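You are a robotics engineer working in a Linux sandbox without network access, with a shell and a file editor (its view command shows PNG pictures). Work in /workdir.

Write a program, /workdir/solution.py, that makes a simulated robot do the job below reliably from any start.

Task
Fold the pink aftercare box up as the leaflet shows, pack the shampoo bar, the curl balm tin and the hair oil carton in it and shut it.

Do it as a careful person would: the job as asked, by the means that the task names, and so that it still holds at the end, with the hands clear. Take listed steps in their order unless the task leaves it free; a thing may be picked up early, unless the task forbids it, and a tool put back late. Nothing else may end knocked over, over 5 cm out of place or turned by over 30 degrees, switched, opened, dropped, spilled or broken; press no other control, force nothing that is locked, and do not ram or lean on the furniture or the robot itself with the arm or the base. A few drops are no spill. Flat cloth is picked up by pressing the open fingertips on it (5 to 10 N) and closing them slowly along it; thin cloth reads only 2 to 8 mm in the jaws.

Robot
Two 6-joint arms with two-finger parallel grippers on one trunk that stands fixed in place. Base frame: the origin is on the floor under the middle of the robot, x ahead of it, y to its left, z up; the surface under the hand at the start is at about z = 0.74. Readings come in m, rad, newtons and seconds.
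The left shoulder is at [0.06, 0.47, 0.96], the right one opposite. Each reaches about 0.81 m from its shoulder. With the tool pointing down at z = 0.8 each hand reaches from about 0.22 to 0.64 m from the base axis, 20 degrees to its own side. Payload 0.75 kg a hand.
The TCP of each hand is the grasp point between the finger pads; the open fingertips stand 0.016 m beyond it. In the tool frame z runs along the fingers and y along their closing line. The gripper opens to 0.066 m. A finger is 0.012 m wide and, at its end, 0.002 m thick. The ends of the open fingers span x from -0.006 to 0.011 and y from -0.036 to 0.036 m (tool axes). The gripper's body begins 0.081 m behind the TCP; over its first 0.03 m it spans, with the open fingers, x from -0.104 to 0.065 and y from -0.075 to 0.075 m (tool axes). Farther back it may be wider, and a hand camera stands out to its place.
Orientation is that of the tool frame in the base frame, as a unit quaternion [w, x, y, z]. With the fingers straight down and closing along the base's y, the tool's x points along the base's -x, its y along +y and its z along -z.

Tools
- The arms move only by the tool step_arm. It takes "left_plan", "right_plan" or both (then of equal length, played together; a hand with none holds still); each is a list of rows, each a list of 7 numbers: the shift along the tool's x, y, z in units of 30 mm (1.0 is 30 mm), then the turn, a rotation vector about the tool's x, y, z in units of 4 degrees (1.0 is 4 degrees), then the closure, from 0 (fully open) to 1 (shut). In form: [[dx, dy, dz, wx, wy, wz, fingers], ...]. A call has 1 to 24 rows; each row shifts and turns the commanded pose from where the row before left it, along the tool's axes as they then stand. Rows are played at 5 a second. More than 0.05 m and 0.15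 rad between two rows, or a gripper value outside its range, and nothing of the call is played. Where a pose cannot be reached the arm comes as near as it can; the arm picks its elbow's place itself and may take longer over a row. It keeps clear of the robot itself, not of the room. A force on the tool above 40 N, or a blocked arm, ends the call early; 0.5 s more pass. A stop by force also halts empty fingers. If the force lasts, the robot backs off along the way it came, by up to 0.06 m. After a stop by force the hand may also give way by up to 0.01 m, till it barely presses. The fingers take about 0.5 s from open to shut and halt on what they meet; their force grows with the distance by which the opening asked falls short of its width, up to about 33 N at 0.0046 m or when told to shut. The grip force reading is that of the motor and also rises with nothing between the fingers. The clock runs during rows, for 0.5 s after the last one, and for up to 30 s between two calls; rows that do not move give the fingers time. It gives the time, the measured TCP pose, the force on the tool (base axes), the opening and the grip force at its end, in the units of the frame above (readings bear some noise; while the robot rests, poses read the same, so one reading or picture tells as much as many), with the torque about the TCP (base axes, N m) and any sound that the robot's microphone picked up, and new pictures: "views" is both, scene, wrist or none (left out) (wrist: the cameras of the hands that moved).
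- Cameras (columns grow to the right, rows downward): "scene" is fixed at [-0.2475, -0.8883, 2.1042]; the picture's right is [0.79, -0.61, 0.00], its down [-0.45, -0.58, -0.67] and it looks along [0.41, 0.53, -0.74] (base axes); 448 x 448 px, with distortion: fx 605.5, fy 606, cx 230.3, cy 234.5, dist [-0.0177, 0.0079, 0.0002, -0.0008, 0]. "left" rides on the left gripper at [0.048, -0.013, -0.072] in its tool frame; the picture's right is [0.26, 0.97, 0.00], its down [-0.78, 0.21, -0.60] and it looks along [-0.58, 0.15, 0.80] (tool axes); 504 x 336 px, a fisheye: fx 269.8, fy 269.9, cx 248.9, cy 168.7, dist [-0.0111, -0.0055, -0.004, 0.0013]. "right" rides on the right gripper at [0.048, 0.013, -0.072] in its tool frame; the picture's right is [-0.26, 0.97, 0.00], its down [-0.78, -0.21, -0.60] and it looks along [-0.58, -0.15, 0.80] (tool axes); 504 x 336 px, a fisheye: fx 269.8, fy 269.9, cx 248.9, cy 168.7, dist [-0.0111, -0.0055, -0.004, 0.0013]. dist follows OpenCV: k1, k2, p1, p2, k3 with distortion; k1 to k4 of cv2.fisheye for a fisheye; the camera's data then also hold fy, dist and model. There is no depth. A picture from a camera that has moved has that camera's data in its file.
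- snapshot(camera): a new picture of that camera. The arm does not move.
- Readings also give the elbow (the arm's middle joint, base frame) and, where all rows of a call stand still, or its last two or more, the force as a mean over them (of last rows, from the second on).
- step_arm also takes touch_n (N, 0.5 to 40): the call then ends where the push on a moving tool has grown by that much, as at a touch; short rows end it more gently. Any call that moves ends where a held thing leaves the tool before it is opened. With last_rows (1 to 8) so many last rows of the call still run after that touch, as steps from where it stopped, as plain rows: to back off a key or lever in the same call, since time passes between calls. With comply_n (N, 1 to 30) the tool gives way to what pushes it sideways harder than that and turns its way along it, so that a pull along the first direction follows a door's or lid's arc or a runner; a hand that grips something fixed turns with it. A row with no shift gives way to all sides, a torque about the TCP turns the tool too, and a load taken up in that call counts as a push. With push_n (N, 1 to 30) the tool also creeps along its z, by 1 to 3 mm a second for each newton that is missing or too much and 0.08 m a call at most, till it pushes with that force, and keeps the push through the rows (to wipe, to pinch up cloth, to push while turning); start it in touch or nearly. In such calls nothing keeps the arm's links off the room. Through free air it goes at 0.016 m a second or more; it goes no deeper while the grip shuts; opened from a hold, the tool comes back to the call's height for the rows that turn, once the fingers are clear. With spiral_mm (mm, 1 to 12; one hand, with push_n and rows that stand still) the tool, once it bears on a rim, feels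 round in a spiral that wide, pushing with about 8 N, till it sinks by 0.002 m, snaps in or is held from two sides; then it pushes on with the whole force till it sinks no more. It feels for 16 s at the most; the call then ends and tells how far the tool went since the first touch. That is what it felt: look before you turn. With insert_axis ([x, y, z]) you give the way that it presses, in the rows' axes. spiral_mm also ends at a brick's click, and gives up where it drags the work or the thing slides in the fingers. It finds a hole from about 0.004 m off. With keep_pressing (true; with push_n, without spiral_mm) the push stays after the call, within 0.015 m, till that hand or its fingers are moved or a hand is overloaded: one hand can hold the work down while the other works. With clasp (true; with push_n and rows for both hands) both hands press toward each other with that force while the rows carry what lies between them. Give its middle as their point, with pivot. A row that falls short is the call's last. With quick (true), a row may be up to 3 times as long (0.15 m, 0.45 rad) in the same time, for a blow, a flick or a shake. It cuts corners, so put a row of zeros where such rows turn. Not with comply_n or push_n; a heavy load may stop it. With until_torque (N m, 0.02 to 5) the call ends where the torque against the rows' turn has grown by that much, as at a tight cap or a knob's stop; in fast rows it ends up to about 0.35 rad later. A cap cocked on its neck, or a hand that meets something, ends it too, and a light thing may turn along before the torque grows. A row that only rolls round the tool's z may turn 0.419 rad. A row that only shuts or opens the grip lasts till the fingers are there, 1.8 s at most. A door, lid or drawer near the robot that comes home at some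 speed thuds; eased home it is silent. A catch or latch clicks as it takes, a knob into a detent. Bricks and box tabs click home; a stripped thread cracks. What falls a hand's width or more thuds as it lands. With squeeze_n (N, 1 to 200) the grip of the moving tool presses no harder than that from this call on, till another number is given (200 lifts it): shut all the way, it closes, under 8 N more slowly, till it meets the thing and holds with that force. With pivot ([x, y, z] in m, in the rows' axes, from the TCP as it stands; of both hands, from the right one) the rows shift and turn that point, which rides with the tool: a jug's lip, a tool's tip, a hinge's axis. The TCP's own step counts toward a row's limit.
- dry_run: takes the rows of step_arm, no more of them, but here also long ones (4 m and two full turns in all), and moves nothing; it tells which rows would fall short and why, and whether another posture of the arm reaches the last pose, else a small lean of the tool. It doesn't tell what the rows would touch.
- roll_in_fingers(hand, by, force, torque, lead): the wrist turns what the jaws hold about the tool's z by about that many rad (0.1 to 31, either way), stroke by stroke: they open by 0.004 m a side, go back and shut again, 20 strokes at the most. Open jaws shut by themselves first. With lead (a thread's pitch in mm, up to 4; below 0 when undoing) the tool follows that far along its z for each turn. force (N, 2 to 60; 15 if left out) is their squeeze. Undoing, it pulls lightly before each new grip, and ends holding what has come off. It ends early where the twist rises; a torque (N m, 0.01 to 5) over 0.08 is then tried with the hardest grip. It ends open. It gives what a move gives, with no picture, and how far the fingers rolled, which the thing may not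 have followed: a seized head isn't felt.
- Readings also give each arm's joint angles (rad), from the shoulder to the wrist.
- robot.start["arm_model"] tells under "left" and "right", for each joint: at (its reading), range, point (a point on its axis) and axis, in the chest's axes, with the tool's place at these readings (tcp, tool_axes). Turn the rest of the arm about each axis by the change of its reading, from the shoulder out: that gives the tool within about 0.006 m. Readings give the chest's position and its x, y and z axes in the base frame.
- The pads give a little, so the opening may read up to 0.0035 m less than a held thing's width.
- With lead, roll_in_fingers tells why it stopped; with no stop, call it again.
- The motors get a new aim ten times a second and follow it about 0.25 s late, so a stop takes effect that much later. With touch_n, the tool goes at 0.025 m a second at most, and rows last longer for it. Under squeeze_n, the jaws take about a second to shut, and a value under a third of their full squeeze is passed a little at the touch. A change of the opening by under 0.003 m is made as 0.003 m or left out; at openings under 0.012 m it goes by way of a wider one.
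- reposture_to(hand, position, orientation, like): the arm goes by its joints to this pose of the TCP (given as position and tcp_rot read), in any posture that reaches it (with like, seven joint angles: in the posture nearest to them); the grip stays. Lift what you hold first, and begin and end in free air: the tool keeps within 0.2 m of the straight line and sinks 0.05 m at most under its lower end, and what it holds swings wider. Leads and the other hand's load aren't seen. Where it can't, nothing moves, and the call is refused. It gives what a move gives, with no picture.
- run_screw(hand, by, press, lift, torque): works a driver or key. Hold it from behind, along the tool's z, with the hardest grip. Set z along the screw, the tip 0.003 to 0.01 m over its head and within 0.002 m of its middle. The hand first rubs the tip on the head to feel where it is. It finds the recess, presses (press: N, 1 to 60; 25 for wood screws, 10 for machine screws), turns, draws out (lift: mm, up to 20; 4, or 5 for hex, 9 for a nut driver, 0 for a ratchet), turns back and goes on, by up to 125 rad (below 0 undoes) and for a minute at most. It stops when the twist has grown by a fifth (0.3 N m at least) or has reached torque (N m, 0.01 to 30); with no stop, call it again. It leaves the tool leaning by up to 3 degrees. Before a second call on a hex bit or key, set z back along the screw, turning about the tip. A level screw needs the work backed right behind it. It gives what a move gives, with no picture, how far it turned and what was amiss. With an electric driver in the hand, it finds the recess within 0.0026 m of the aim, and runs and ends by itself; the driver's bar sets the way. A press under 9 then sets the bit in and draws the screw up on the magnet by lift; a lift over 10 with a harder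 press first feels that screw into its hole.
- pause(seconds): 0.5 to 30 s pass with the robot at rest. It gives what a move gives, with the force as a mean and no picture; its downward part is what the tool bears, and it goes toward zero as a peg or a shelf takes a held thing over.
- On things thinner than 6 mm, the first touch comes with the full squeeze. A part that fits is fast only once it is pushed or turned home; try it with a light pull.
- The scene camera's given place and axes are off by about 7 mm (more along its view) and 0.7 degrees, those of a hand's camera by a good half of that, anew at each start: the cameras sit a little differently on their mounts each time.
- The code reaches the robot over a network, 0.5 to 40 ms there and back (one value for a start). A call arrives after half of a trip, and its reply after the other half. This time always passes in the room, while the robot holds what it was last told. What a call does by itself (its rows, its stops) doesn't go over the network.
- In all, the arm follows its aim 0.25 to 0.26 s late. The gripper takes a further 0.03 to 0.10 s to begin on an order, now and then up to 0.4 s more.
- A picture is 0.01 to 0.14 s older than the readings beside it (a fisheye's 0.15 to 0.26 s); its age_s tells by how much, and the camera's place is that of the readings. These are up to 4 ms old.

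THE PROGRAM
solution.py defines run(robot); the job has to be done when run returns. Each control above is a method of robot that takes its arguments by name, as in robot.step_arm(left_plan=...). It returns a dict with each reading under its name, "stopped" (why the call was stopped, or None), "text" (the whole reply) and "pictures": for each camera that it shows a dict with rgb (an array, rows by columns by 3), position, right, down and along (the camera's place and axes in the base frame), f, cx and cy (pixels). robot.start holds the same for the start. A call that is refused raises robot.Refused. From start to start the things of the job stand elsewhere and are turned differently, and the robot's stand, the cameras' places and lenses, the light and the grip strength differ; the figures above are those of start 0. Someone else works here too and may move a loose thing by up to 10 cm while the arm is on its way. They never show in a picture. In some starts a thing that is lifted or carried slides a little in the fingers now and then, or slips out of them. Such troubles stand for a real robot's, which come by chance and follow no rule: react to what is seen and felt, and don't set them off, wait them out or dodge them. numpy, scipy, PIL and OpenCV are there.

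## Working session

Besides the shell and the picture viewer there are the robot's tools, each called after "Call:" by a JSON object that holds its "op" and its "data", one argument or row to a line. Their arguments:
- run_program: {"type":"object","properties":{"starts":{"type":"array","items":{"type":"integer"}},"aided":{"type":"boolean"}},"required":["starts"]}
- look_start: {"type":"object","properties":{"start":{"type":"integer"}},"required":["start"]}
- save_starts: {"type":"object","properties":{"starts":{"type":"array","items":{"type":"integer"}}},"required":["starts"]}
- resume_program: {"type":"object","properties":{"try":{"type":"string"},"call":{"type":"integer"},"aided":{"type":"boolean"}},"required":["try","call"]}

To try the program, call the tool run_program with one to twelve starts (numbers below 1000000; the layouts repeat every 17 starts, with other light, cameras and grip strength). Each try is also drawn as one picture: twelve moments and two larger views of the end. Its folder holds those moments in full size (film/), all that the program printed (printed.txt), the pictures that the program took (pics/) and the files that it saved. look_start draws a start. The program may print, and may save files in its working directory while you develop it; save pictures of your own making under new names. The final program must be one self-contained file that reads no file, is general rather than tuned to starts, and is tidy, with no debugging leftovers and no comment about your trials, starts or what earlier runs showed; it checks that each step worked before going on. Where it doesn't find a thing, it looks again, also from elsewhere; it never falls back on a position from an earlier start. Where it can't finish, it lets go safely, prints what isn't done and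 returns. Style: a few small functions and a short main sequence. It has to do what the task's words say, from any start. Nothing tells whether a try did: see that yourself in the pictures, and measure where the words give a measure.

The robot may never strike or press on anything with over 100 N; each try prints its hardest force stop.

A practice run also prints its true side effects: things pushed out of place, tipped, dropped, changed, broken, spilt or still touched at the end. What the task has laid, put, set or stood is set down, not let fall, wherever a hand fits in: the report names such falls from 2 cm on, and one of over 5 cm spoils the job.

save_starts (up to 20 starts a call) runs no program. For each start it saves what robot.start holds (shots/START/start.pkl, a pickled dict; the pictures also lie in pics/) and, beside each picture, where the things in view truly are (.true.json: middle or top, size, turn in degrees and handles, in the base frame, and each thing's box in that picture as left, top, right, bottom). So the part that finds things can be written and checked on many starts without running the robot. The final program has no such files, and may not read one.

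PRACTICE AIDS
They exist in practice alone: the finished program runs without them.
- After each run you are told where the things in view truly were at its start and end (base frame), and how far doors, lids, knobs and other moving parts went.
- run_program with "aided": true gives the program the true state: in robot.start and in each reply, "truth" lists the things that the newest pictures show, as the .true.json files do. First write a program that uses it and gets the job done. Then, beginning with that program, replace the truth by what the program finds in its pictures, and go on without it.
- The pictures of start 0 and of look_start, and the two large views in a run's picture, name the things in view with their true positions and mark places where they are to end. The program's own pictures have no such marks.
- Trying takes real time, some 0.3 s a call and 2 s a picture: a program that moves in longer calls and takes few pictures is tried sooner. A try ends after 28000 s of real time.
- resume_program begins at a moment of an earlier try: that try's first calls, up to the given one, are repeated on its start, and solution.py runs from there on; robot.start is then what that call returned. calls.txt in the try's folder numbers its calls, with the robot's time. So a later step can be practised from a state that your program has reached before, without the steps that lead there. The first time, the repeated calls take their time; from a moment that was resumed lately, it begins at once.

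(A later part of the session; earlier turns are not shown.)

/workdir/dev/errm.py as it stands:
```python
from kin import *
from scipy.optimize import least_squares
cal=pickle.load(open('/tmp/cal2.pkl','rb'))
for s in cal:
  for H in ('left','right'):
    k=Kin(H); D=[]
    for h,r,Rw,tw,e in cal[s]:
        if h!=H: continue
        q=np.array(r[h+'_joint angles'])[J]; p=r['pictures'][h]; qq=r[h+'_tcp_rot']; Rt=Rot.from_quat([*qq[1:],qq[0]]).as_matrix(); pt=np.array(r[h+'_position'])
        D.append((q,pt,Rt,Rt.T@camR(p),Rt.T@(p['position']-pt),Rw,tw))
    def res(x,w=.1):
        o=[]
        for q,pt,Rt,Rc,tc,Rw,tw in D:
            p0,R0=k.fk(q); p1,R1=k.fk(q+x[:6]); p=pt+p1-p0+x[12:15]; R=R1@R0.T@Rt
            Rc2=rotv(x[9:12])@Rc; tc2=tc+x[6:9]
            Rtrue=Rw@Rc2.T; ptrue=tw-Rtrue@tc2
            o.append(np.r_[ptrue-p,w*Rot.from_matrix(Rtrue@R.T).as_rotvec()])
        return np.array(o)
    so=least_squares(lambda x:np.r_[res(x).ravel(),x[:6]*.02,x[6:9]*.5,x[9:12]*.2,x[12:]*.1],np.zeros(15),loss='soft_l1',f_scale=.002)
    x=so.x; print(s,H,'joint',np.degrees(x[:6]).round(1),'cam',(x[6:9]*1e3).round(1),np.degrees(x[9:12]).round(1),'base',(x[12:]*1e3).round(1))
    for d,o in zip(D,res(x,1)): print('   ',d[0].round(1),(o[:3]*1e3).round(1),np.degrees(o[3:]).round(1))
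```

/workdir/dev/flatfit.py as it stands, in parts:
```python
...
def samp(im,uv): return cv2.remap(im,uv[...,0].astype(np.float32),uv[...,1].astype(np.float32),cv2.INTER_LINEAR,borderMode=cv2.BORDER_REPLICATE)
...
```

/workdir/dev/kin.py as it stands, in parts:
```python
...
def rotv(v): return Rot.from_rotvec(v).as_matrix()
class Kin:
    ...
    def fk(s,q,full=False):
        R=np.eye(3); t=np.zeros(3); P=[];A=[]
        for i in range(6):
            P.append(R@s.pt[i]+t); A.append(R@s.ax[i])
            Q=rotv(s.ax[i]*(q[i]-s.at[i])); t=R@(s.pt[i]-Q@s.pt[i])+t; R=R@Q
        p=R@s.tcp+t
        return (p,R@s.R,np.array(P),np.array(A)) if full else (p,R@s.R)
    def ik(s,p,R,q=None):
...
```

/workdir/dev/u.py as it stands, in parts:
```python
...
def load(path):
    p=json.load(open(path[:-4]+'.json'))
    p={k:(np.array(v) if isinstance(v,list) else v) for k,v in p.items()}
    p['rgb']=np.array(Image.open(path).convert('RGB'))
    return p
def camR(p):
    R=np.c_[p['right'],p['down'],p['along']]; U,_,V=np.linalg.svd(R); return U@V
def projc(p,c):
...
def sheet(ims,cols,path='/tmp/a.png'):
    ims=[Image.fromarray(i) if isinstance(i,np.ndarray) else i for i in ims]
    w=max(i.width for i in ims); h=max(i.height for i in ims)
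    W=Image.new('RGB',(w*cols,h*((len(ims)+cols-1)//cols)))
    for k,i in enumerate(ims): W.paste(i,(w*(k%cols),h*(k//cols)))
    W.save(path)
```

View /tmp/a.png

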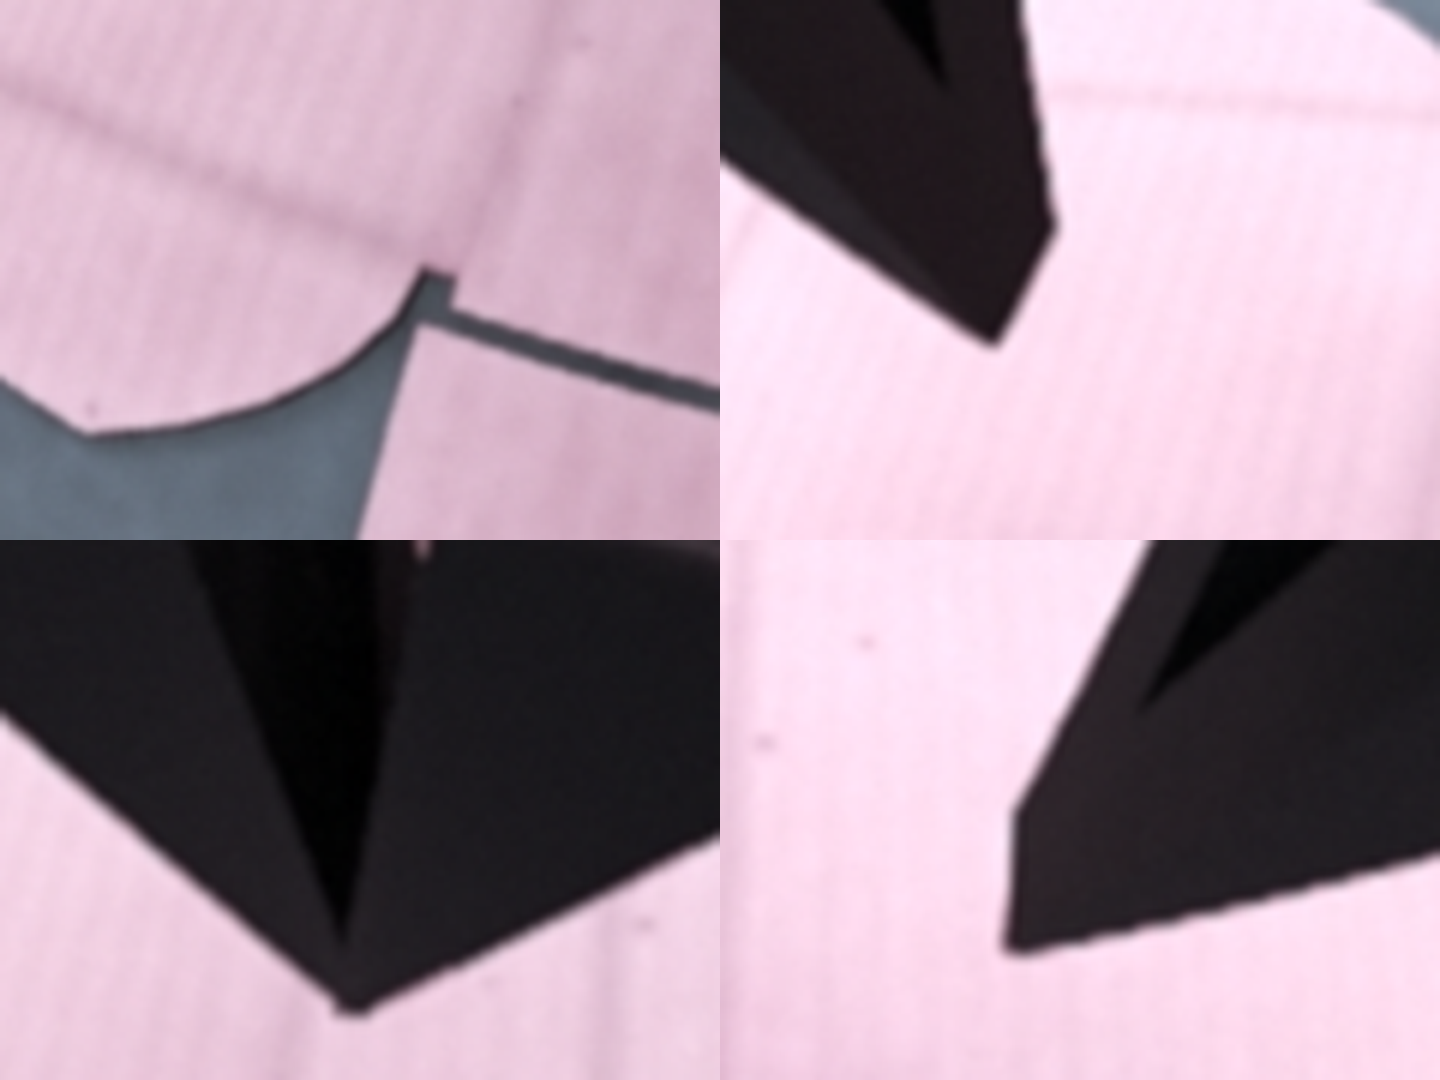

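```bash
cd /workdir/dev
cat > fing.py <<'EOF'
from u import *
CAM={(7,'left'):([4.4,2.7,.4],[-.1,-.1,-.1]),(7,'right'):([-3.5,1.9,1.4],[0,0,-.1]),(1,'left'):([-2.8,-.1,.5],[-.4,-.2,0]),(1,'right'):([-6,-2.8,2.2],[-.1,-.1,0])}
ims=[]
for s in (7,1):
    L=pickle.load(open(f'../runs/003_start{s}/log.pkl','rb'))
    for H,idx in (('left',1),('right',21)):
        h,_,_,g,r=L[idx]; p=dict(r['pictures'][h]); qq=r[h+'_tcp_rot']; Rt=Rot.from_quat([*qq[1:],qq[0]]).as_matrix(); pt=np.array(r[h+'_position'])
        Rc=Rt.T@camR(p); tc=Rt.T@(p['position']-pt); print(s,h,tc,Rc[:,2],r[h+'_width'],[L[idx+i][4][h+'_width'] for i in range(5 if h=='left' else 3)])
        tc=tc+np.array(CAM[s,h][0])/1e3; Rc=Rot.from_rotvec(CAM[s,h][1],degrees=True).as_matrix()@Rc
        p['f']*=1.005;p['fy']*=1.005;p['cx']+=.4;p['cy']+=1.25 if h=='left' else 2.2
        for y in (-.033,.033):
            xs=np.arange(-.035,.035,.0002); zs=np.arange(-.07,.03,.0002); Z,X=np.meshgrid(zs,xs,indexing='ij')
            uv=projc(p,(np.stack([X,0*X+y,Z],-1)-tc)@Rc).astype(np.float32)
            im=cv2.remap(p['rgb'],uv[...,0],uv[...,1],cv2.INTER_CUBIC); im=(255*(im/255.)**.5).astype(np.uint8)
            for x in range(-30,31,10): im[:,int((x+35)*5)]=(0,255,0) if x==0 else (0,120,255)
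            for z in range(-60,30,10): im[int((z+70)*5)]=(0,255,0) if z==0 else (0,120,255)
            ims.append(im)
sheet(ims,4)
EOF
python3 fing.py
```

```text
7 left [ 0.048  -0.0132 -0.0728] [-0.5751  0.1522  0.8038] 0.0659 [0.0659, 0.05, 0.033, 0.016, 0.0]
7 right [ 0.0485  0.0117 -0.0735] [-0.575  -0.1544  0.8035] 0.0659 [0.0659, 0.033, 0.0]
1 left [ 0.049  -0.0133 -0.0726] [-0.576   0.1538  0.8029] 0.0659 [0.0659, 0.05, 0.0329, 0.017, 0.0]
1 right [ 0.0493  0.0138 -0.073 ] [-0.5764 -0.1507  0.8031] 0.0659 [0.0659, 0.0329, 0.0]
```

View /tmp/a.png

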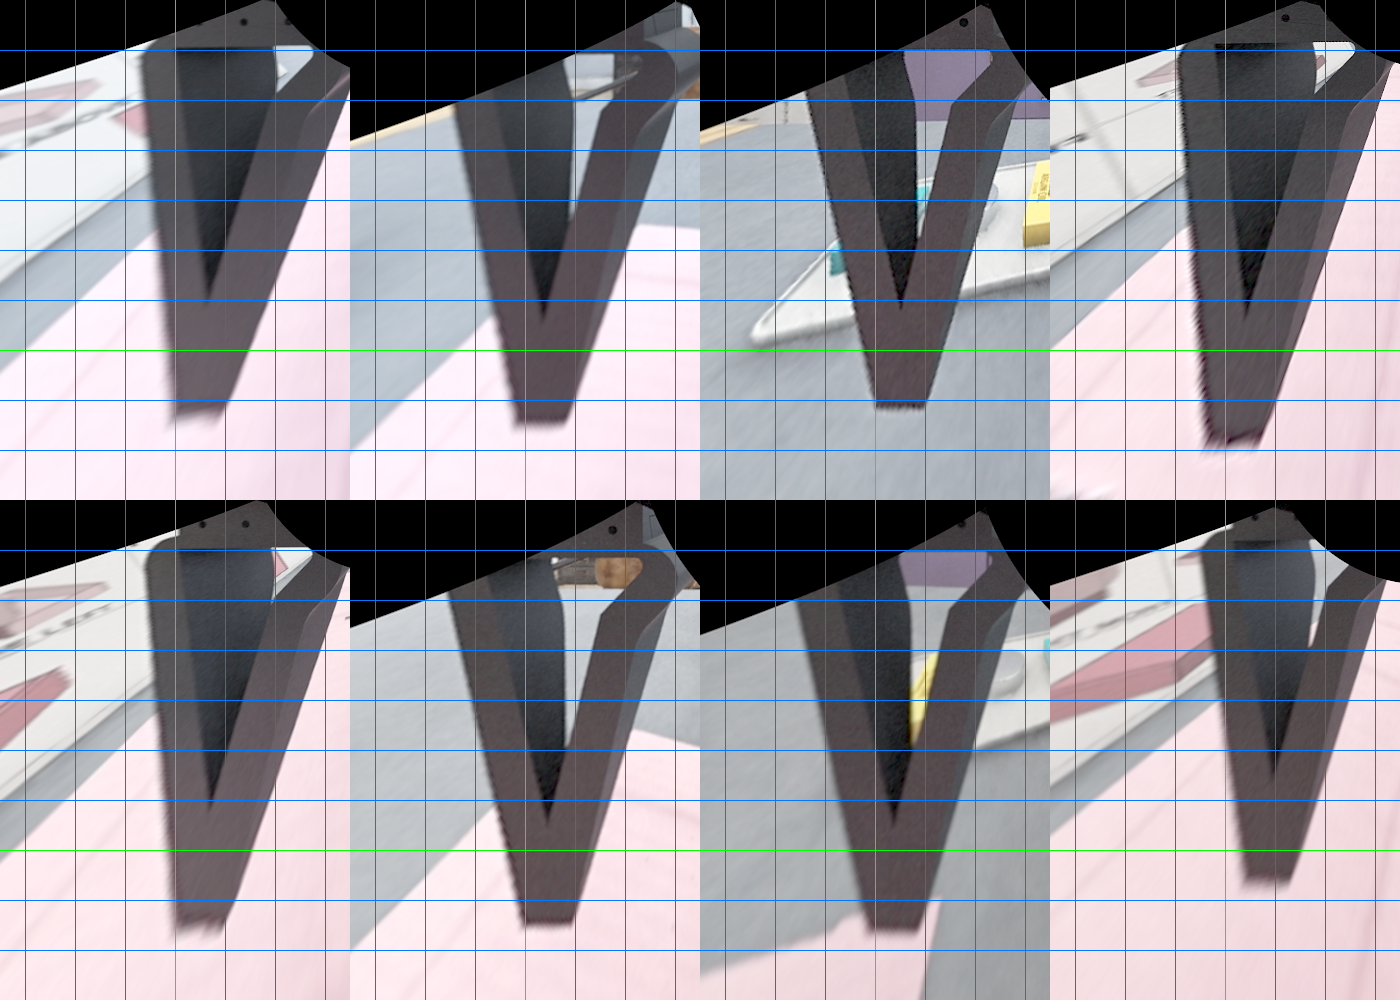

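```bash
cd /workdir/dev; cat > fric.py <<'EOF'
from kin import *
for s in (7,1):
    L=pickle.load(open(f'../runs/003_start{s}/log.pkl','rb')); st=pickle.load(open(f'../shots/{s}/start.pkl','rb'))
    for H in ('left','right'):
        k=Kin(H,st); last=k.at
        for h,pc,Rc,g,r in L:
            if h!=H or g>0: continue
            q=np.array(r[h+'_joint angles'])[J]; qq=r[h+'_tcp_rot']; Rt=Rot.from_quat([*qq[1:],qq[0]]).as_matrix(); pt=np.array(r[h+'_position'])
            qc,e=k.ik(pc,Rc,q); p0,R0=k.fk(q)
            if s==7 or H=='left': print(s,h[0],'fk',((p0-pt)*1e3).round(1),'dq',(qc-last).round(2),'err mrad',((q-qc)*1e3).round(0),np.round(r[h+'_ft_force'],0))
            last=qc
EOF
python3 fric.py
```

```text
7 l fk [-0.6  0.  -0.5] dq [-0.02 -0.22  0.6   0.   -0.4  -0.01] err mrad [ 2. 10.  1.  1.  4. -1.] [ 4. -4.  0.]
7 l fk [ 0.  -0.4  0.8] dq [ 0.07  0.07 -0.28 -0.    0.21  0.07] err mrad [ -2. -15.  14.  -3.  -7.   3.] [-3.  5. -1.]
7 l fk [-0.3  0.3 -0.8] dq [-0.25 -0.25  0.61 -0.   -0.37 -0.25] err mrad [ 7. 18. -4.  6. -8.  2.] [ 5. -4. -0.]
7 l fk [-0.3  0.1  0.2] dq [ 0.01  0.24 -0.11  0.   -0.14  0.  ] err mrad [ -3.  -6.  -1.   6.   7. -12.] [-3.  3.  1.]
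7 l fk [-0.2  0.2 -0.3] dq [ 0.19  0.23 -0.41 -0.    0.18  0.19] err mrad [ -5.  -7.   6.   4.  -5. -10.] [-4.  5.  0.]
7 l fk [ 0.2  0.3 -0.2] dq [ 0.11  0.27 -0.51 -0.    0.24  0.11] err mrad [-2. -7.  1.  2.  2. -6.] [-4.  7. -0.]
7 l fk [ 0.5  0.3 -0.3] dq [-0.16 -0.27  0.39 -0.   -0.12 -0.95] err mrad [  3.  23. -17.  -0.  12.   9.] [ 5. -5. -1.]
7 l fk [-0.9  0.1 -0.6] dq [-0.07 -0.11  0.19 -0.   -0.08 -0.86] err mrad [ 1. 18. -5.  4.  3. -0.] [ 4. -5. -3.]
7 l fk [-0.3  0.1 -0.5] dq [ 0.05  0.09 -0.11  0.31 -0.23 -0.15] err mrad [ 2. -6.  5. -9.  4. 10.] [-3.  4. -0.]
7 l fk [ 0.1 -0.3  1. ] dq [-0.05 -0.04  0.13  0.29 -0.15  1.28] err mrad [  2.  20. -12.  -1.  11.  -5.] [ 5. -5. -3.]
7 l fk [ 0.2  0.4 -0.2] dq [-0.17 -0.01  0.3   0.79 -0.04 -0.92] err mrad [  5.   4. -13.  -8.   1.  11.] [ 2. -2. -1.]
7 l fk [ 0.  -0.1 -0.4] dq [ 0.15  0.2  -0.75 -1.4   0.6  -1.8 ] err mrad [ -5.  25. -16.   6.  12.  -3.] [ 7. -7. -1.]
7 l fk [ 0.7  0.3 -0.1] dq [ 0.14 -0.13  0.36  0.   -0.22  1.71] err mrad [ -3.  17. -10.   3.   9.  -6.] [ 4. -5. -2.]
7 l fk [-0.3 -0.4 -0.1] dq [-0.   -0.    0.    0.   -0.    1.57] err mrad [-1. 12. -4.  2.  1. -4.] [ 2. -4. -1.]
7 l fk [0.5 0.5 0.4] dq [-0.   -0.05 -0.02  0.    0.08  0.79] err mrad [-3. 13.  6.  1.  1. -5.] [ 0. -0. -4.]
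7 l fk [0.4 0.4 0.3] dq [-0.48 -0.77  0.49 -0.    0.29 -1.26] err mrad [ 1. -7.  0. 10. -6.  2.] [ 4. -3.  1.]
7 r fk [-0.4 -0.4 -0.5] dq [ 0.3  -0.36  0.39 -0.   -0.03  0.3 ] err mrad [ 0.  2.  6. -3. -2.  3.] [5. 2. 3.]
7 r fk [ 0.1 -0.3  0.2] dq [ 0.59  0.79 -0.69  0.   -0.1   0.59] err mrad [ -0.   4.   9. -11.  -6.   4.] [-3. -7. -1.]
7 r fk [ 0.3 -0.2  0.2] dq [ 0.    0.11  0.09  0.   -0.21 -0.  ] err mrad [  1.   5. -14. -15.   3.   4.] [1. 2. 3.]
7 r fk [ 0.  -0.4  0. ] dq [-0.1   0.06 -0.22 -0.    0.16 -0.89] err mrad [  0.  -0.   7. -14.  -4.   9.] [-4. -7.  1.]
7 r fk [ 0.1 -0.   0. ] dq [ 0.   -0.    0.   -0.   -0.   -0.79] err mrad [  0.   4.  -1. -13.  -1.  10.] [1. 1. 1.]
7 r fk [-0.1  0.3  0.9] dq [-0.02 -0.03  0.1   0.27 -0.34 -0.17] err mrad [  1.  33. -13. -19.   6.   6.] [ 6.  7. -2.]
7 r fk [-0.7 -0.1 -0.5] dq [ 0.02  0.07 -0.08  0.17 -0.12  1.48] err mrad [ -5.   3.   1. -18.   5.   4.] [-3. -5.  1.]
7 r fk [0.1 0.2 0.2] dq [ 0.01  0.13 -0.02  0.47 -0.22 -0.41] err mrad [ -5.   3.   1. -24.   5.  14.] [-4. -6.  3.]
7 r fk [-0.3 -0.1 -0.5] dq [ 0.13 -0.03 -0.17 -0.94  0.18 -0.21] err mrad [ -4.  26.  -9. -10.  11.   2.] [-2. -4. -1.]
7 r fk [-0.6  0.3 -0.2] dq [-0.04 -0.2   0.39  0.04  0.33  0.98] err mrad [  5.  28.  -7. -18.   1.   9.] [ 4.  8. -3.]
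1 l fk [-0.1 -0.1 -0.3] dq [-0.2  -0.42  0.86 -0.   -0.45 -0.2 ] err mrad [ 3. 12. -4.  2.  4.  4.] [ 4. -5. -0.]
1 l fk [ 0.   0.1 -0.1] dq [ 0.07  0.07 -0.28 -0.    0.21  0.07] err mrad [ -2. -13.   9.   2.  -0.  -1.] [-2.  6. -0.]
1 l fk [ 0.2 -0.2 -0.4] dq [-0.25 -0.24  0.61 -0.   -0.37 -0.25] err mrad [ 0. 11. -6.  9.  2. -2.] [ 4. -3. -1.]
1 l fk [-0.3 -0.1 -0.4] dq [ 0.01  0.24 -0.11  0.   -0.14  0.  ] err mrad [-3. -9.  7. 11.  3. -7.] [-3.  3.  2.]
1 l fk [-0.4 -0.5  0.1] dq [ 0.19  0.23 -0.41  0.    0.18  0.19] err mrad [-1. -9.  6.  9. -1. -4.] [-3.  5.  1.]
1 l fk [-0.9  0.1 -0.4] dq [ 0.11  0.27 -0.51 -0.    0.24  0.11] err mrad [-0. -9.  7.  6. -0. -1.] [-4.  7.  1.]
1 l fk [-0.1  0.5  0.1] dq [-0.16 -0.27  0.38 -0.   -0.12 -0.94] err mrad [ 3. 16. -5.  3.  5.  7.] [ 5. -5. -2.]
1 l fk [-0.1  0.1  0. ] dq [-0.07 -0.11  0.19 -0.   -0.08 -0.86] err mrad [ 2. 14. -2.  4.  1.  2.] [ 5. -5. -2.]
1 l fk [-0.7  0.  -0.1] dq [ 0.05  0.09 -0.11  0.31 -0.23 -0.15] err mrad [ -2. -13.  12.   5.   7.  -7.] [-3.  4.  1.]
1 l fk [ 0.   0.  -0.1] dq [-0.05 -0.04  0.13  0.29 -0.15  1.28] err mrad [ 1. 17. -5.  7.  4. -2.] [ 4. -5. -3.]
1 l fk [-0.4 -0.2 -0.3] dq [-0.17 -0.01  0.3   0.79 -0.04 -0.92] err mrad [ 2.  4. -3.  2.  6.  3.] [ 2. -2. -1.]
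1 l fk [-0.1 -0.1  0.3] dq [ 0.15  0.2  -0.74 -1.4   0.6  -1.8 ] err mrad [ -3.  23. -11.  11.   5.  -1.] [ 5. -6. -1.]
1 l fk [-0.5 -0.3 -0.2] dq [ 0.14 -0.13  0.35  0.   -0.22  1.71] err mrad [-3. 14. -6. 10.  6. -4.] [ 4. -5. -2.]
1 l fk [-0.1 -0.4  0.2] dq [-0.   -0.    0.    0.   -0.    1.57] err mrad [-1. 10. -1.  6.  2. -4.] [ 3. -4. -3.]
1 l fk [-0.4 -0.4 -0.2] dq [ 0.   -0.05 -0.02  0.    0.08  0.79] err mrad [-1. 12.  9.  4. -2. -0.] [ 2. -2. -3.]
1 l fk [0.1 0.2 0.1] dq [-0.48 -0.77  0.49 -0.    0.29 -1.26] err mrad [-13.   0.   1.  17.  -4. -13.] [ 4. -2. -0.]
```

```bash
cd /workdir/dev; cat > fric2.py <<'EOF'
from kin import *
for s in (7,1):
    L=pickle.load(open(f'../runs/003_start{s}/log.pkl','rb')); st=pickle.load(open(f'../shots/{s}/start.pkl','rb'))
    for H in ('left','right'):
        k=Kin(H,st); E=[];T=[]
        for h,pc,Rc,g,r in L:
            if h!=H or g>0: continue
            q=np.array(r[h+'_joint angles'])[J]
            qc,e=k.ik(pc,Rc,q); p0,R0,P,A=k.fk(q,True); Jm=np.r_[np.cross(A,p0-P).T,A.T]
            T.append(Jm.T@np.r_[r[h+'_ft_force'],r[h+'_wrist_torque']]); E.append(q-qc)
        E=np.array(E);T=np.array(T)
        print(s,H,[ (round(np.polyfit(E[:,j],T[:,j],1)[0]),round(np.corrcoef(E[:,j],T[:,j])[0,1],2)) for j in range(6)]); print(np.abs(T).max(0), T.std(0))
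EOF
python3 fric2.py | sed 's/np.float64//g'
```

```text
7 left [(-16, (-0.28)), (-10, (-0.24)), (146, (0.72)), (5, (0.25)), (-56, (-0.34)), (-2, (-0.44))]
[0.587  1.5017 2.5104 0.2263 1.7071 0.0743] [0.204  0.532  1.7136 0.0968 1.0455 0.0283]
7 right [(-7, (-0.06)), (23, (0.4)), (117, (0.52)), (6, (0.33)), (-36, (-0.15)), (-5, (-0.57))]
[0.6878 1.3479 2.3823 0.1801 1.8283 0.0585] [0.3424 0.6921 1.7644 0.1002 1.1518 0.0311]
1 left [(-17, (-0.3)), (3, (0.09)), (195, (0.89)), (8, (0.26)), (-67, (-0.2)), (0, (0.02))]
[0.641  1.1617 2.1911 0.3652 1.5093 0.0514] [0.2166 0.335  1.4879 0.1274 1.0135 0.0233]
1 right [(-79, (-0.52)), (21, (0.51)), (192, (0.82)), (4, (0.2)), (-88, (-0.29)), (-3, (-0.46))]
[0.6914 0.9345 1.9513 0.1824 1.5248 0.0787] [0.3643 0.5779 1.333  0.1354 0.9357 0.0492]
```

```bash
cd /workdir/dev; cat > fing2.py <<'EOF'
from kin import *
from flatfit import samp
from scipy.optimize import least_squares
cal=pickle.load(open('/tmp/cal2.pkl','rb'))
def fixlens(p,h):
    p=dict(p); p['f']*=1.005;p['fy']*=1.005;p['cx']+=.4;p['cy']+=1.25 if h=='left' else 2.2; return p
def toolpose(r,h):
    qq=r[h+'_tcp_rot']; return np.array(r[h+'_position']),Rot.from_quat([*qq[1:],qq[0]]).as_matrix()
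X0={(7,'left'):[1,.4,-.2,-4,1.7,1.7,4.4,2.7,.4,-.1,-.1,-.1,3.7,-3,0],(7,'right'):[.8,-.1,.4,-3.3,1.1,-1.5,-3.5,1.9,1.4,0,0,-.1,4,6.3,-3.5],(1,'left'):[-.7,0,.1,1.6,-1.1,-.8,-2.8,-.1,.5,-.4,-.2,0,-3.8,1,.5],(1,'right'):[-.6,-.8,1.1,2.5,-.1,-1.9,-6,-2.8,2.2,-.1,-.1,0,5.7,-1.4,-3.5]}
U=np.array([np.pi/180]*6+[1e-3]*3+[np.pi/180]*3+[1e-3]*3)
keys=list(X0); X=np.array([X0[k] for k in keys])*U
HE={k:[] for k in keys}; FP={k:[] for k in keys}
for s,H in keys:
    for h,r,Rw,tw,e in cal[s]:
        if h==H:
            p=r['pictures'][h]; pt,Rt=toolpose(r,h); HE[s,h].append((np.array(r[h+'_joint angles'])[J],pt,Rt,Rt.T@camR(p),Rt.T@(p['position']-pt),Rw,tw))
    L=pickle.load(open(f'../runs/003_start{s}/log.pkl','rb'))
    for i in ((1,2,3,4,7) if H=='left' else (21,22,25)):
        r=L[i][4]; FP[s,H].append((fixlens(r['pictures'][H],H),r[H+'_width']))
# lines for the +y finger relative to its inner face; (start,end)
LN=np.array([[(-1,0,15),(-7,0,-20)],[(0,0,16),(9,0,16)],[(10,1,15),(18,8,-20)]],float)/1e3
OUT=np.array([(-1,0,0),(0,0,1),(1,0,0)],float)
T=np.linspace(.05,.95,10)[:,None]
def linepts(LN,w):
    P=np.concatenate([a+(b-a)*T for a,b in LN])+[0,w/2,0]; return np.r_[P,P*[1,-1,1]]
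def camin(k,x):
    d=HE[k][0]; return rotv(x[9:12])@d[3],d[4]+x[6:9]
K={h:Kin(h) for h in ('left','right')}
for rg in (12,8,4,3):
    M={}
    for k,x in zip(keys,X):
        Rc,tc=camin(k,x); M[k]=[]
        for p,w in FP[k]:
            P=linepts(LN,w); D=np.repeat(LN[:,1]-LN[:,0],10,0); D=np.r_[D,D*[1,-1,1]]; O=np.tile(np.repeat(OUT,10,0),(2,1))
            uv=projc(p,(P-tc)@Rc); tg=projc(p,(P+D*1e-3-tc)@Rc)-uv; n=np.c_[-tg[:,1],tg[:,0]]; n/=np.linalg.norm(n,axis=1)[:,None]
            n*=np.sign(((projc(p,(P+O*1e-4-tc)@Rc)-uv)*n).sum(1))[:,None]
            s=np.arange(-rg-2,rg+2.1,.5); v=samp(p['rgb'][...,0].astype(np.float32),uv[:,None]+s[None,:,None]*n[:,None])
            g=(v[:,4:]-v[:,:-4])*(v[:,:-4]<90); j=g[:,1:-1].argmax(1)+1; r=np.arange(len(j)); a,b,c=g[r,j-1],g[r,j],g[r,j+1]; o=s[j+2]+.5*np.clip(.5*(a-c)/np.minimum(a-2*b+c,-1e-6),-1,1)
            M[k].append((uv+o[:,None]*n,n,b>30))
    def res(z,show=False):
        ln=z[:18].reshape(3,2,3); out=[(ln-LN).ravel()*20]
        for k,x in zip(keys,z[18:].reshape(4,15)):
            Rc,tc=camin(k,x); kin=K[k[1]]
            for (p,w),(m,n,ok) in zip(FP[k],M[k]):
                e=((projc(p,(linepts(ln,w)-tc)@Rc)-m)*n).sum(1)*ok; out.append(e*1.)
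                if show: print(k,w,ok.sum(),np.abs(e).reshape(6,10).mean(1).round(2))
            for q,pt,Rt,_,_,Rw,tw in HE[k]:
                p0,R0=kin.fk(q); p1,R1=kin.fk(q+x[:6]); Rtrue=Rw@Rc.T
                out.append(np.r_[(tw-Rtrue@tc-(pt+p1-p0+x[12:15]))/.0004,Rot.from_matrix(Rtrue@(R1@R0.T@Rt).T).as_rotvec()/.0025])
            out.append(x/np.array([.04]*6+[.004]*3+[.005]*3+[.005]*3))
        return np.concatenate(out)
    z=np.r_[LN.ravel(),X.ravel()]
    for _ in range(2):
        f=res(z); Jm=np.array([(res(z+1e-6*e)-f)/1e-6 for e in np.eye(len(z))]).T; w=1/(1+(f/1.5)**2); z=z-np.linalg.solve(Jm.T@(Jm*w[:,None]),Jm.T@(w*f))
    LN=z[:18].reshape(3,2,3); X=z[18:].reshape(4,15)
res(z,True); print((LN*1e3).round(2).tolist())
for k,x in zip(keys,X): print(k,(x/U).round(2).tolist())
print(HE[keys[0]][0][3:5],HE[keys[1]][0][3:5])
EOF
time python3 fing2.py
```

```text
(7, 'left') 0.0659 20 [0.27 0.   0.   0.5  0.   0.  ]
(7, 'left') 0.05 20 [0.31 0.   0.   0.24 0.   0.  ]
(7, 'left') 0.033 10 [0.   0.   0.   0.53 0.   0.  ]
(7, 'left') 0.016 10 [0.69 0.   0.   0.   0.   0.  ]
(7, 'left') 0.0658 20 [0.27 0.   0.   0.69 0.   0.  ]
(7, 'right') 0.0659 20 [0.28 0.   0.   0.54 0.   0.  ]
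(7, 'right') 0.033 20 [0.68 0.   0.   0.2  0.   0.  ]
(7, 'right') 0.0659 27 [0.58 0.   0.   0.2  0.   0.  ]
(1, 'left') 0.0659 20 [0.4  0.   0.   0.79 0.   0.  ]
(1, 'left') 0.05 20 [0.49 0.   0.   0.78 0.   0.  ]
(1, 'left') 0.0329 20 [0.36 0.   0.   0.3  0.   0.  ]
(1, 'left') 0.017 10 [0.47 0.   0.   0.   0.   0.  ]
(1, 'left') 0.0659 11 [0.36 0.   0.   0.06 0.   0.  ]
(1, 'right') 0.0659 20 [1.11 0.   0.   0.58 0.   0.  ]
(1, 'right') 0.0329 25 [0.19 0.   0.32 0.65 0.   0.  ]
(1, 'right') 0.0659 20 [1.39 0.   0.   0.25 0.   0.  ]
[[[-20.86, 3.55, -30.99], [-20.22, 16.0, -36.54]], [[12.36, 1.61, 15.61], [13.54, 2.57, 16.62]], [[4.45, -8.67, 20.48], [-0.17, -14.63, 66.93]]]
(7, 'left') [0.99, 0.39, 0.0, -4.05, 1.55, 1.75, 4.88, 3.15, 1.62, -0.15, -0.23, -0.02, 4.24, -4.09, 1.81]
(7, 'right') [0.92, 0.08, 0.28, -3.39, 0.92, -1.56, -4.1, 3.36, 3.25, -0.01, 0.03, 0.14, 3.45, 3.94, -0.79]
(1, 'left') [-0.66, 0.07, 0.1, 1.49, -1.17, -0.68, -3.53, 0.39, 0.75, -0.32, -0.29, 0.08, -4.61, 0.74, 1.23]
(1, 'right') [-0.52, -0.36, 0.73, 2.43, -0.34, -2.27, -7.38, -3.77, 4.3, -0.05, -0.09, 0.44, 3.95, -2.11, 0.86]
(array([[ 0.2563, -0.7769, -0.5751],
       [ 0.9666,  0.2063,  0.1522],
       [ 0.0004, -0.5949,  0.8038]]), array([ 0.048 , -0.0132, -0.0728])) (array([[-0.2569, -0.7768, -0.575 ],
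       [ 0.9664, -0.2053, -0.1544],
       [ 0.0019, -0.5953,  0.8035]]), array([ 0.0485,  0.0117, -0.0735]))
real	0m7.404s
user	0m8.184s
sys	0m0.104s
```

```bash
cd /workdir/dev; python3 - <<'EOF'
s=open('fing2.py').read()
s=s.replace("out=[(ln-LN).ravel()*20]","out=[((ln-LN0)/SG).ravel(),(ln[1,0,1:]-ln[1,1,1:])/1e-4]")
s=s.replace("OUT=np.array","LN0=LN.copy(); SG=np.array([[(3,1,.01),(5,5,.01)],[(.01,1,2),(.01,1,2)],[(3,2,.01),(5,5,.01)]])/1e3\nOUT=np.array")
s=s.replace("[(-1,0,15),(-7,0,-20)],[(0,0,16),(9,0,16)],[(10,1,15),(18,8,-20)]","[(-1.5,0,13),(-8,1,-20)],[(1,0,15),(8,0,15)],[(10,1,13),(20,8,-20)]")
s=s.replace("for rg in (12,8,4,3)","for rg in (10,8,6,4,3,2)")
s+='''
ims=[]
for k,x in zip(keys,X):
    Rc,tc=camin(k,x)
    for p,w in FP[k][:1]:
        im=cv2.resize(p['rgb'],None,fx=3,fy=3,interpolation=cv2.INTER_CUBIC)
        for u,v in projc(p,(linepts(LN,w)-tc)@Rc): cv2.circle(im,(int(u*3+1.5),int(v*3+1.5)),2,(0,255,0),-1)
        ims.append(im[220:800,250:1250])
sheet(ims,2)
'''
open('fing2.py','w').write(s)
EOF
python3 fing2.py
```

```text
(7, 'left') 0.0659 60 [0.27 0.23 0.23 0.2  0.22 0.24]
(7, 'left') 0.05 60 [0.16 0.19 0.22 0.23 0.23 0.2 ]
(7, 'left') 0.033 60 [0.47 0.21 0.22 0.23 0.23 0.23]
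(7, 'left') 0.016 50 [0.21 0.15 0.15 0.25 0.   0.1 ]
(7, 'left') 0.0658 60 [0.13 0.16 0.17 0.16 0.29 0.18]
(7, 'right') 0.0659 59 [0.13 0.2  0.18 0.1  0.09 0.16]
(7, 'right') 0.033 60 [0.23 0.21 0.19 0.25 0.19 0.13]
(7, 'right') 0.0659 60 [0.17 0.17 0.11 0.2  0.17 0.15]
(1, 'left') 0.0659 60 [0.16 0.17 0.19 0.2  0.23 0.23]
(1, 'left') 0.05 60 [0.22 0.18 0.23 0.27 0.27 0.22]
(1, 'left') 0.0329 60 [0.17 0.2  0.18 0.23 0.44 0.22]
(1, 'left') 0.017 50 [0.18 0.2  0.2  0.19 0.   0.2 ]
(1, 'left') 0.0659 60 [0.16 0.19 0.19 0.2  0.24 0.22]
(1, 'right') 0.0659 59 [0.22 0.23 0.23 0.16 0.2  0.17]
(1, 'right') 0.0329 60 [0.26 0.2  0.2  0.33 0.23 0.15]
(1, 'right') 0.0659 60 [0.21 0.24 0.22 0.17 0.22 0.29]
[[[-2.48, 0.44, 13.0], [-14.07, 3.51, -20.0]], [[1.0, 0.1, 15.65], [8.0, 0.11, 15.65]], [[8.88, 2.94, 13.0], [15.6, 17.25, -20.0]]]
(7, 'left') [1.0, 0.38, 0.01, -4.06, 1.55, 1.48, 4.8, 2.78, 1.48, -0.13, -0.22, -0.3, 4.3, -4.05, 1.66]
(7, 'right') [0.94, -0.08, 0.43, -3.37, 0.92, -1.33, -3.8, 3.13, 2.87, 0.01, 0.01, -0.09, 4.12, 4.42, -1.79]
(1, 'left') [-0.61, 0.02, 0.2, 1.48, -1.21, -1.07, -3.59, -0.25, 0.66, -0.3, -0.29, -0.35, -3.96, 0.86, 1.13]
(1, 'right') [-0.6, -0.08, 0.35, 2.46, -0.25, -2.18, -7.68, -4.26, 4.75, -0.02, -0.08, 0.27, 2.38, -2.76, 2.01]
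(array([[ 0.2563, -0.7769, -0.5751],
       [ 0.9666,  0.2063,  0.1522],
       [ 0.0004, -0.5949,  0.8038]]), array([ 0.048 , -0.0132, -0.0728])) (array([[-0.2569, -0.7768, -0.575 ],
       [ 0.9664, -0.2053, -0.1544],
       [ 0.0019, -0.5953,  0.8035]]), array([ 0.0485,  0.0117, -0.0735]))
```

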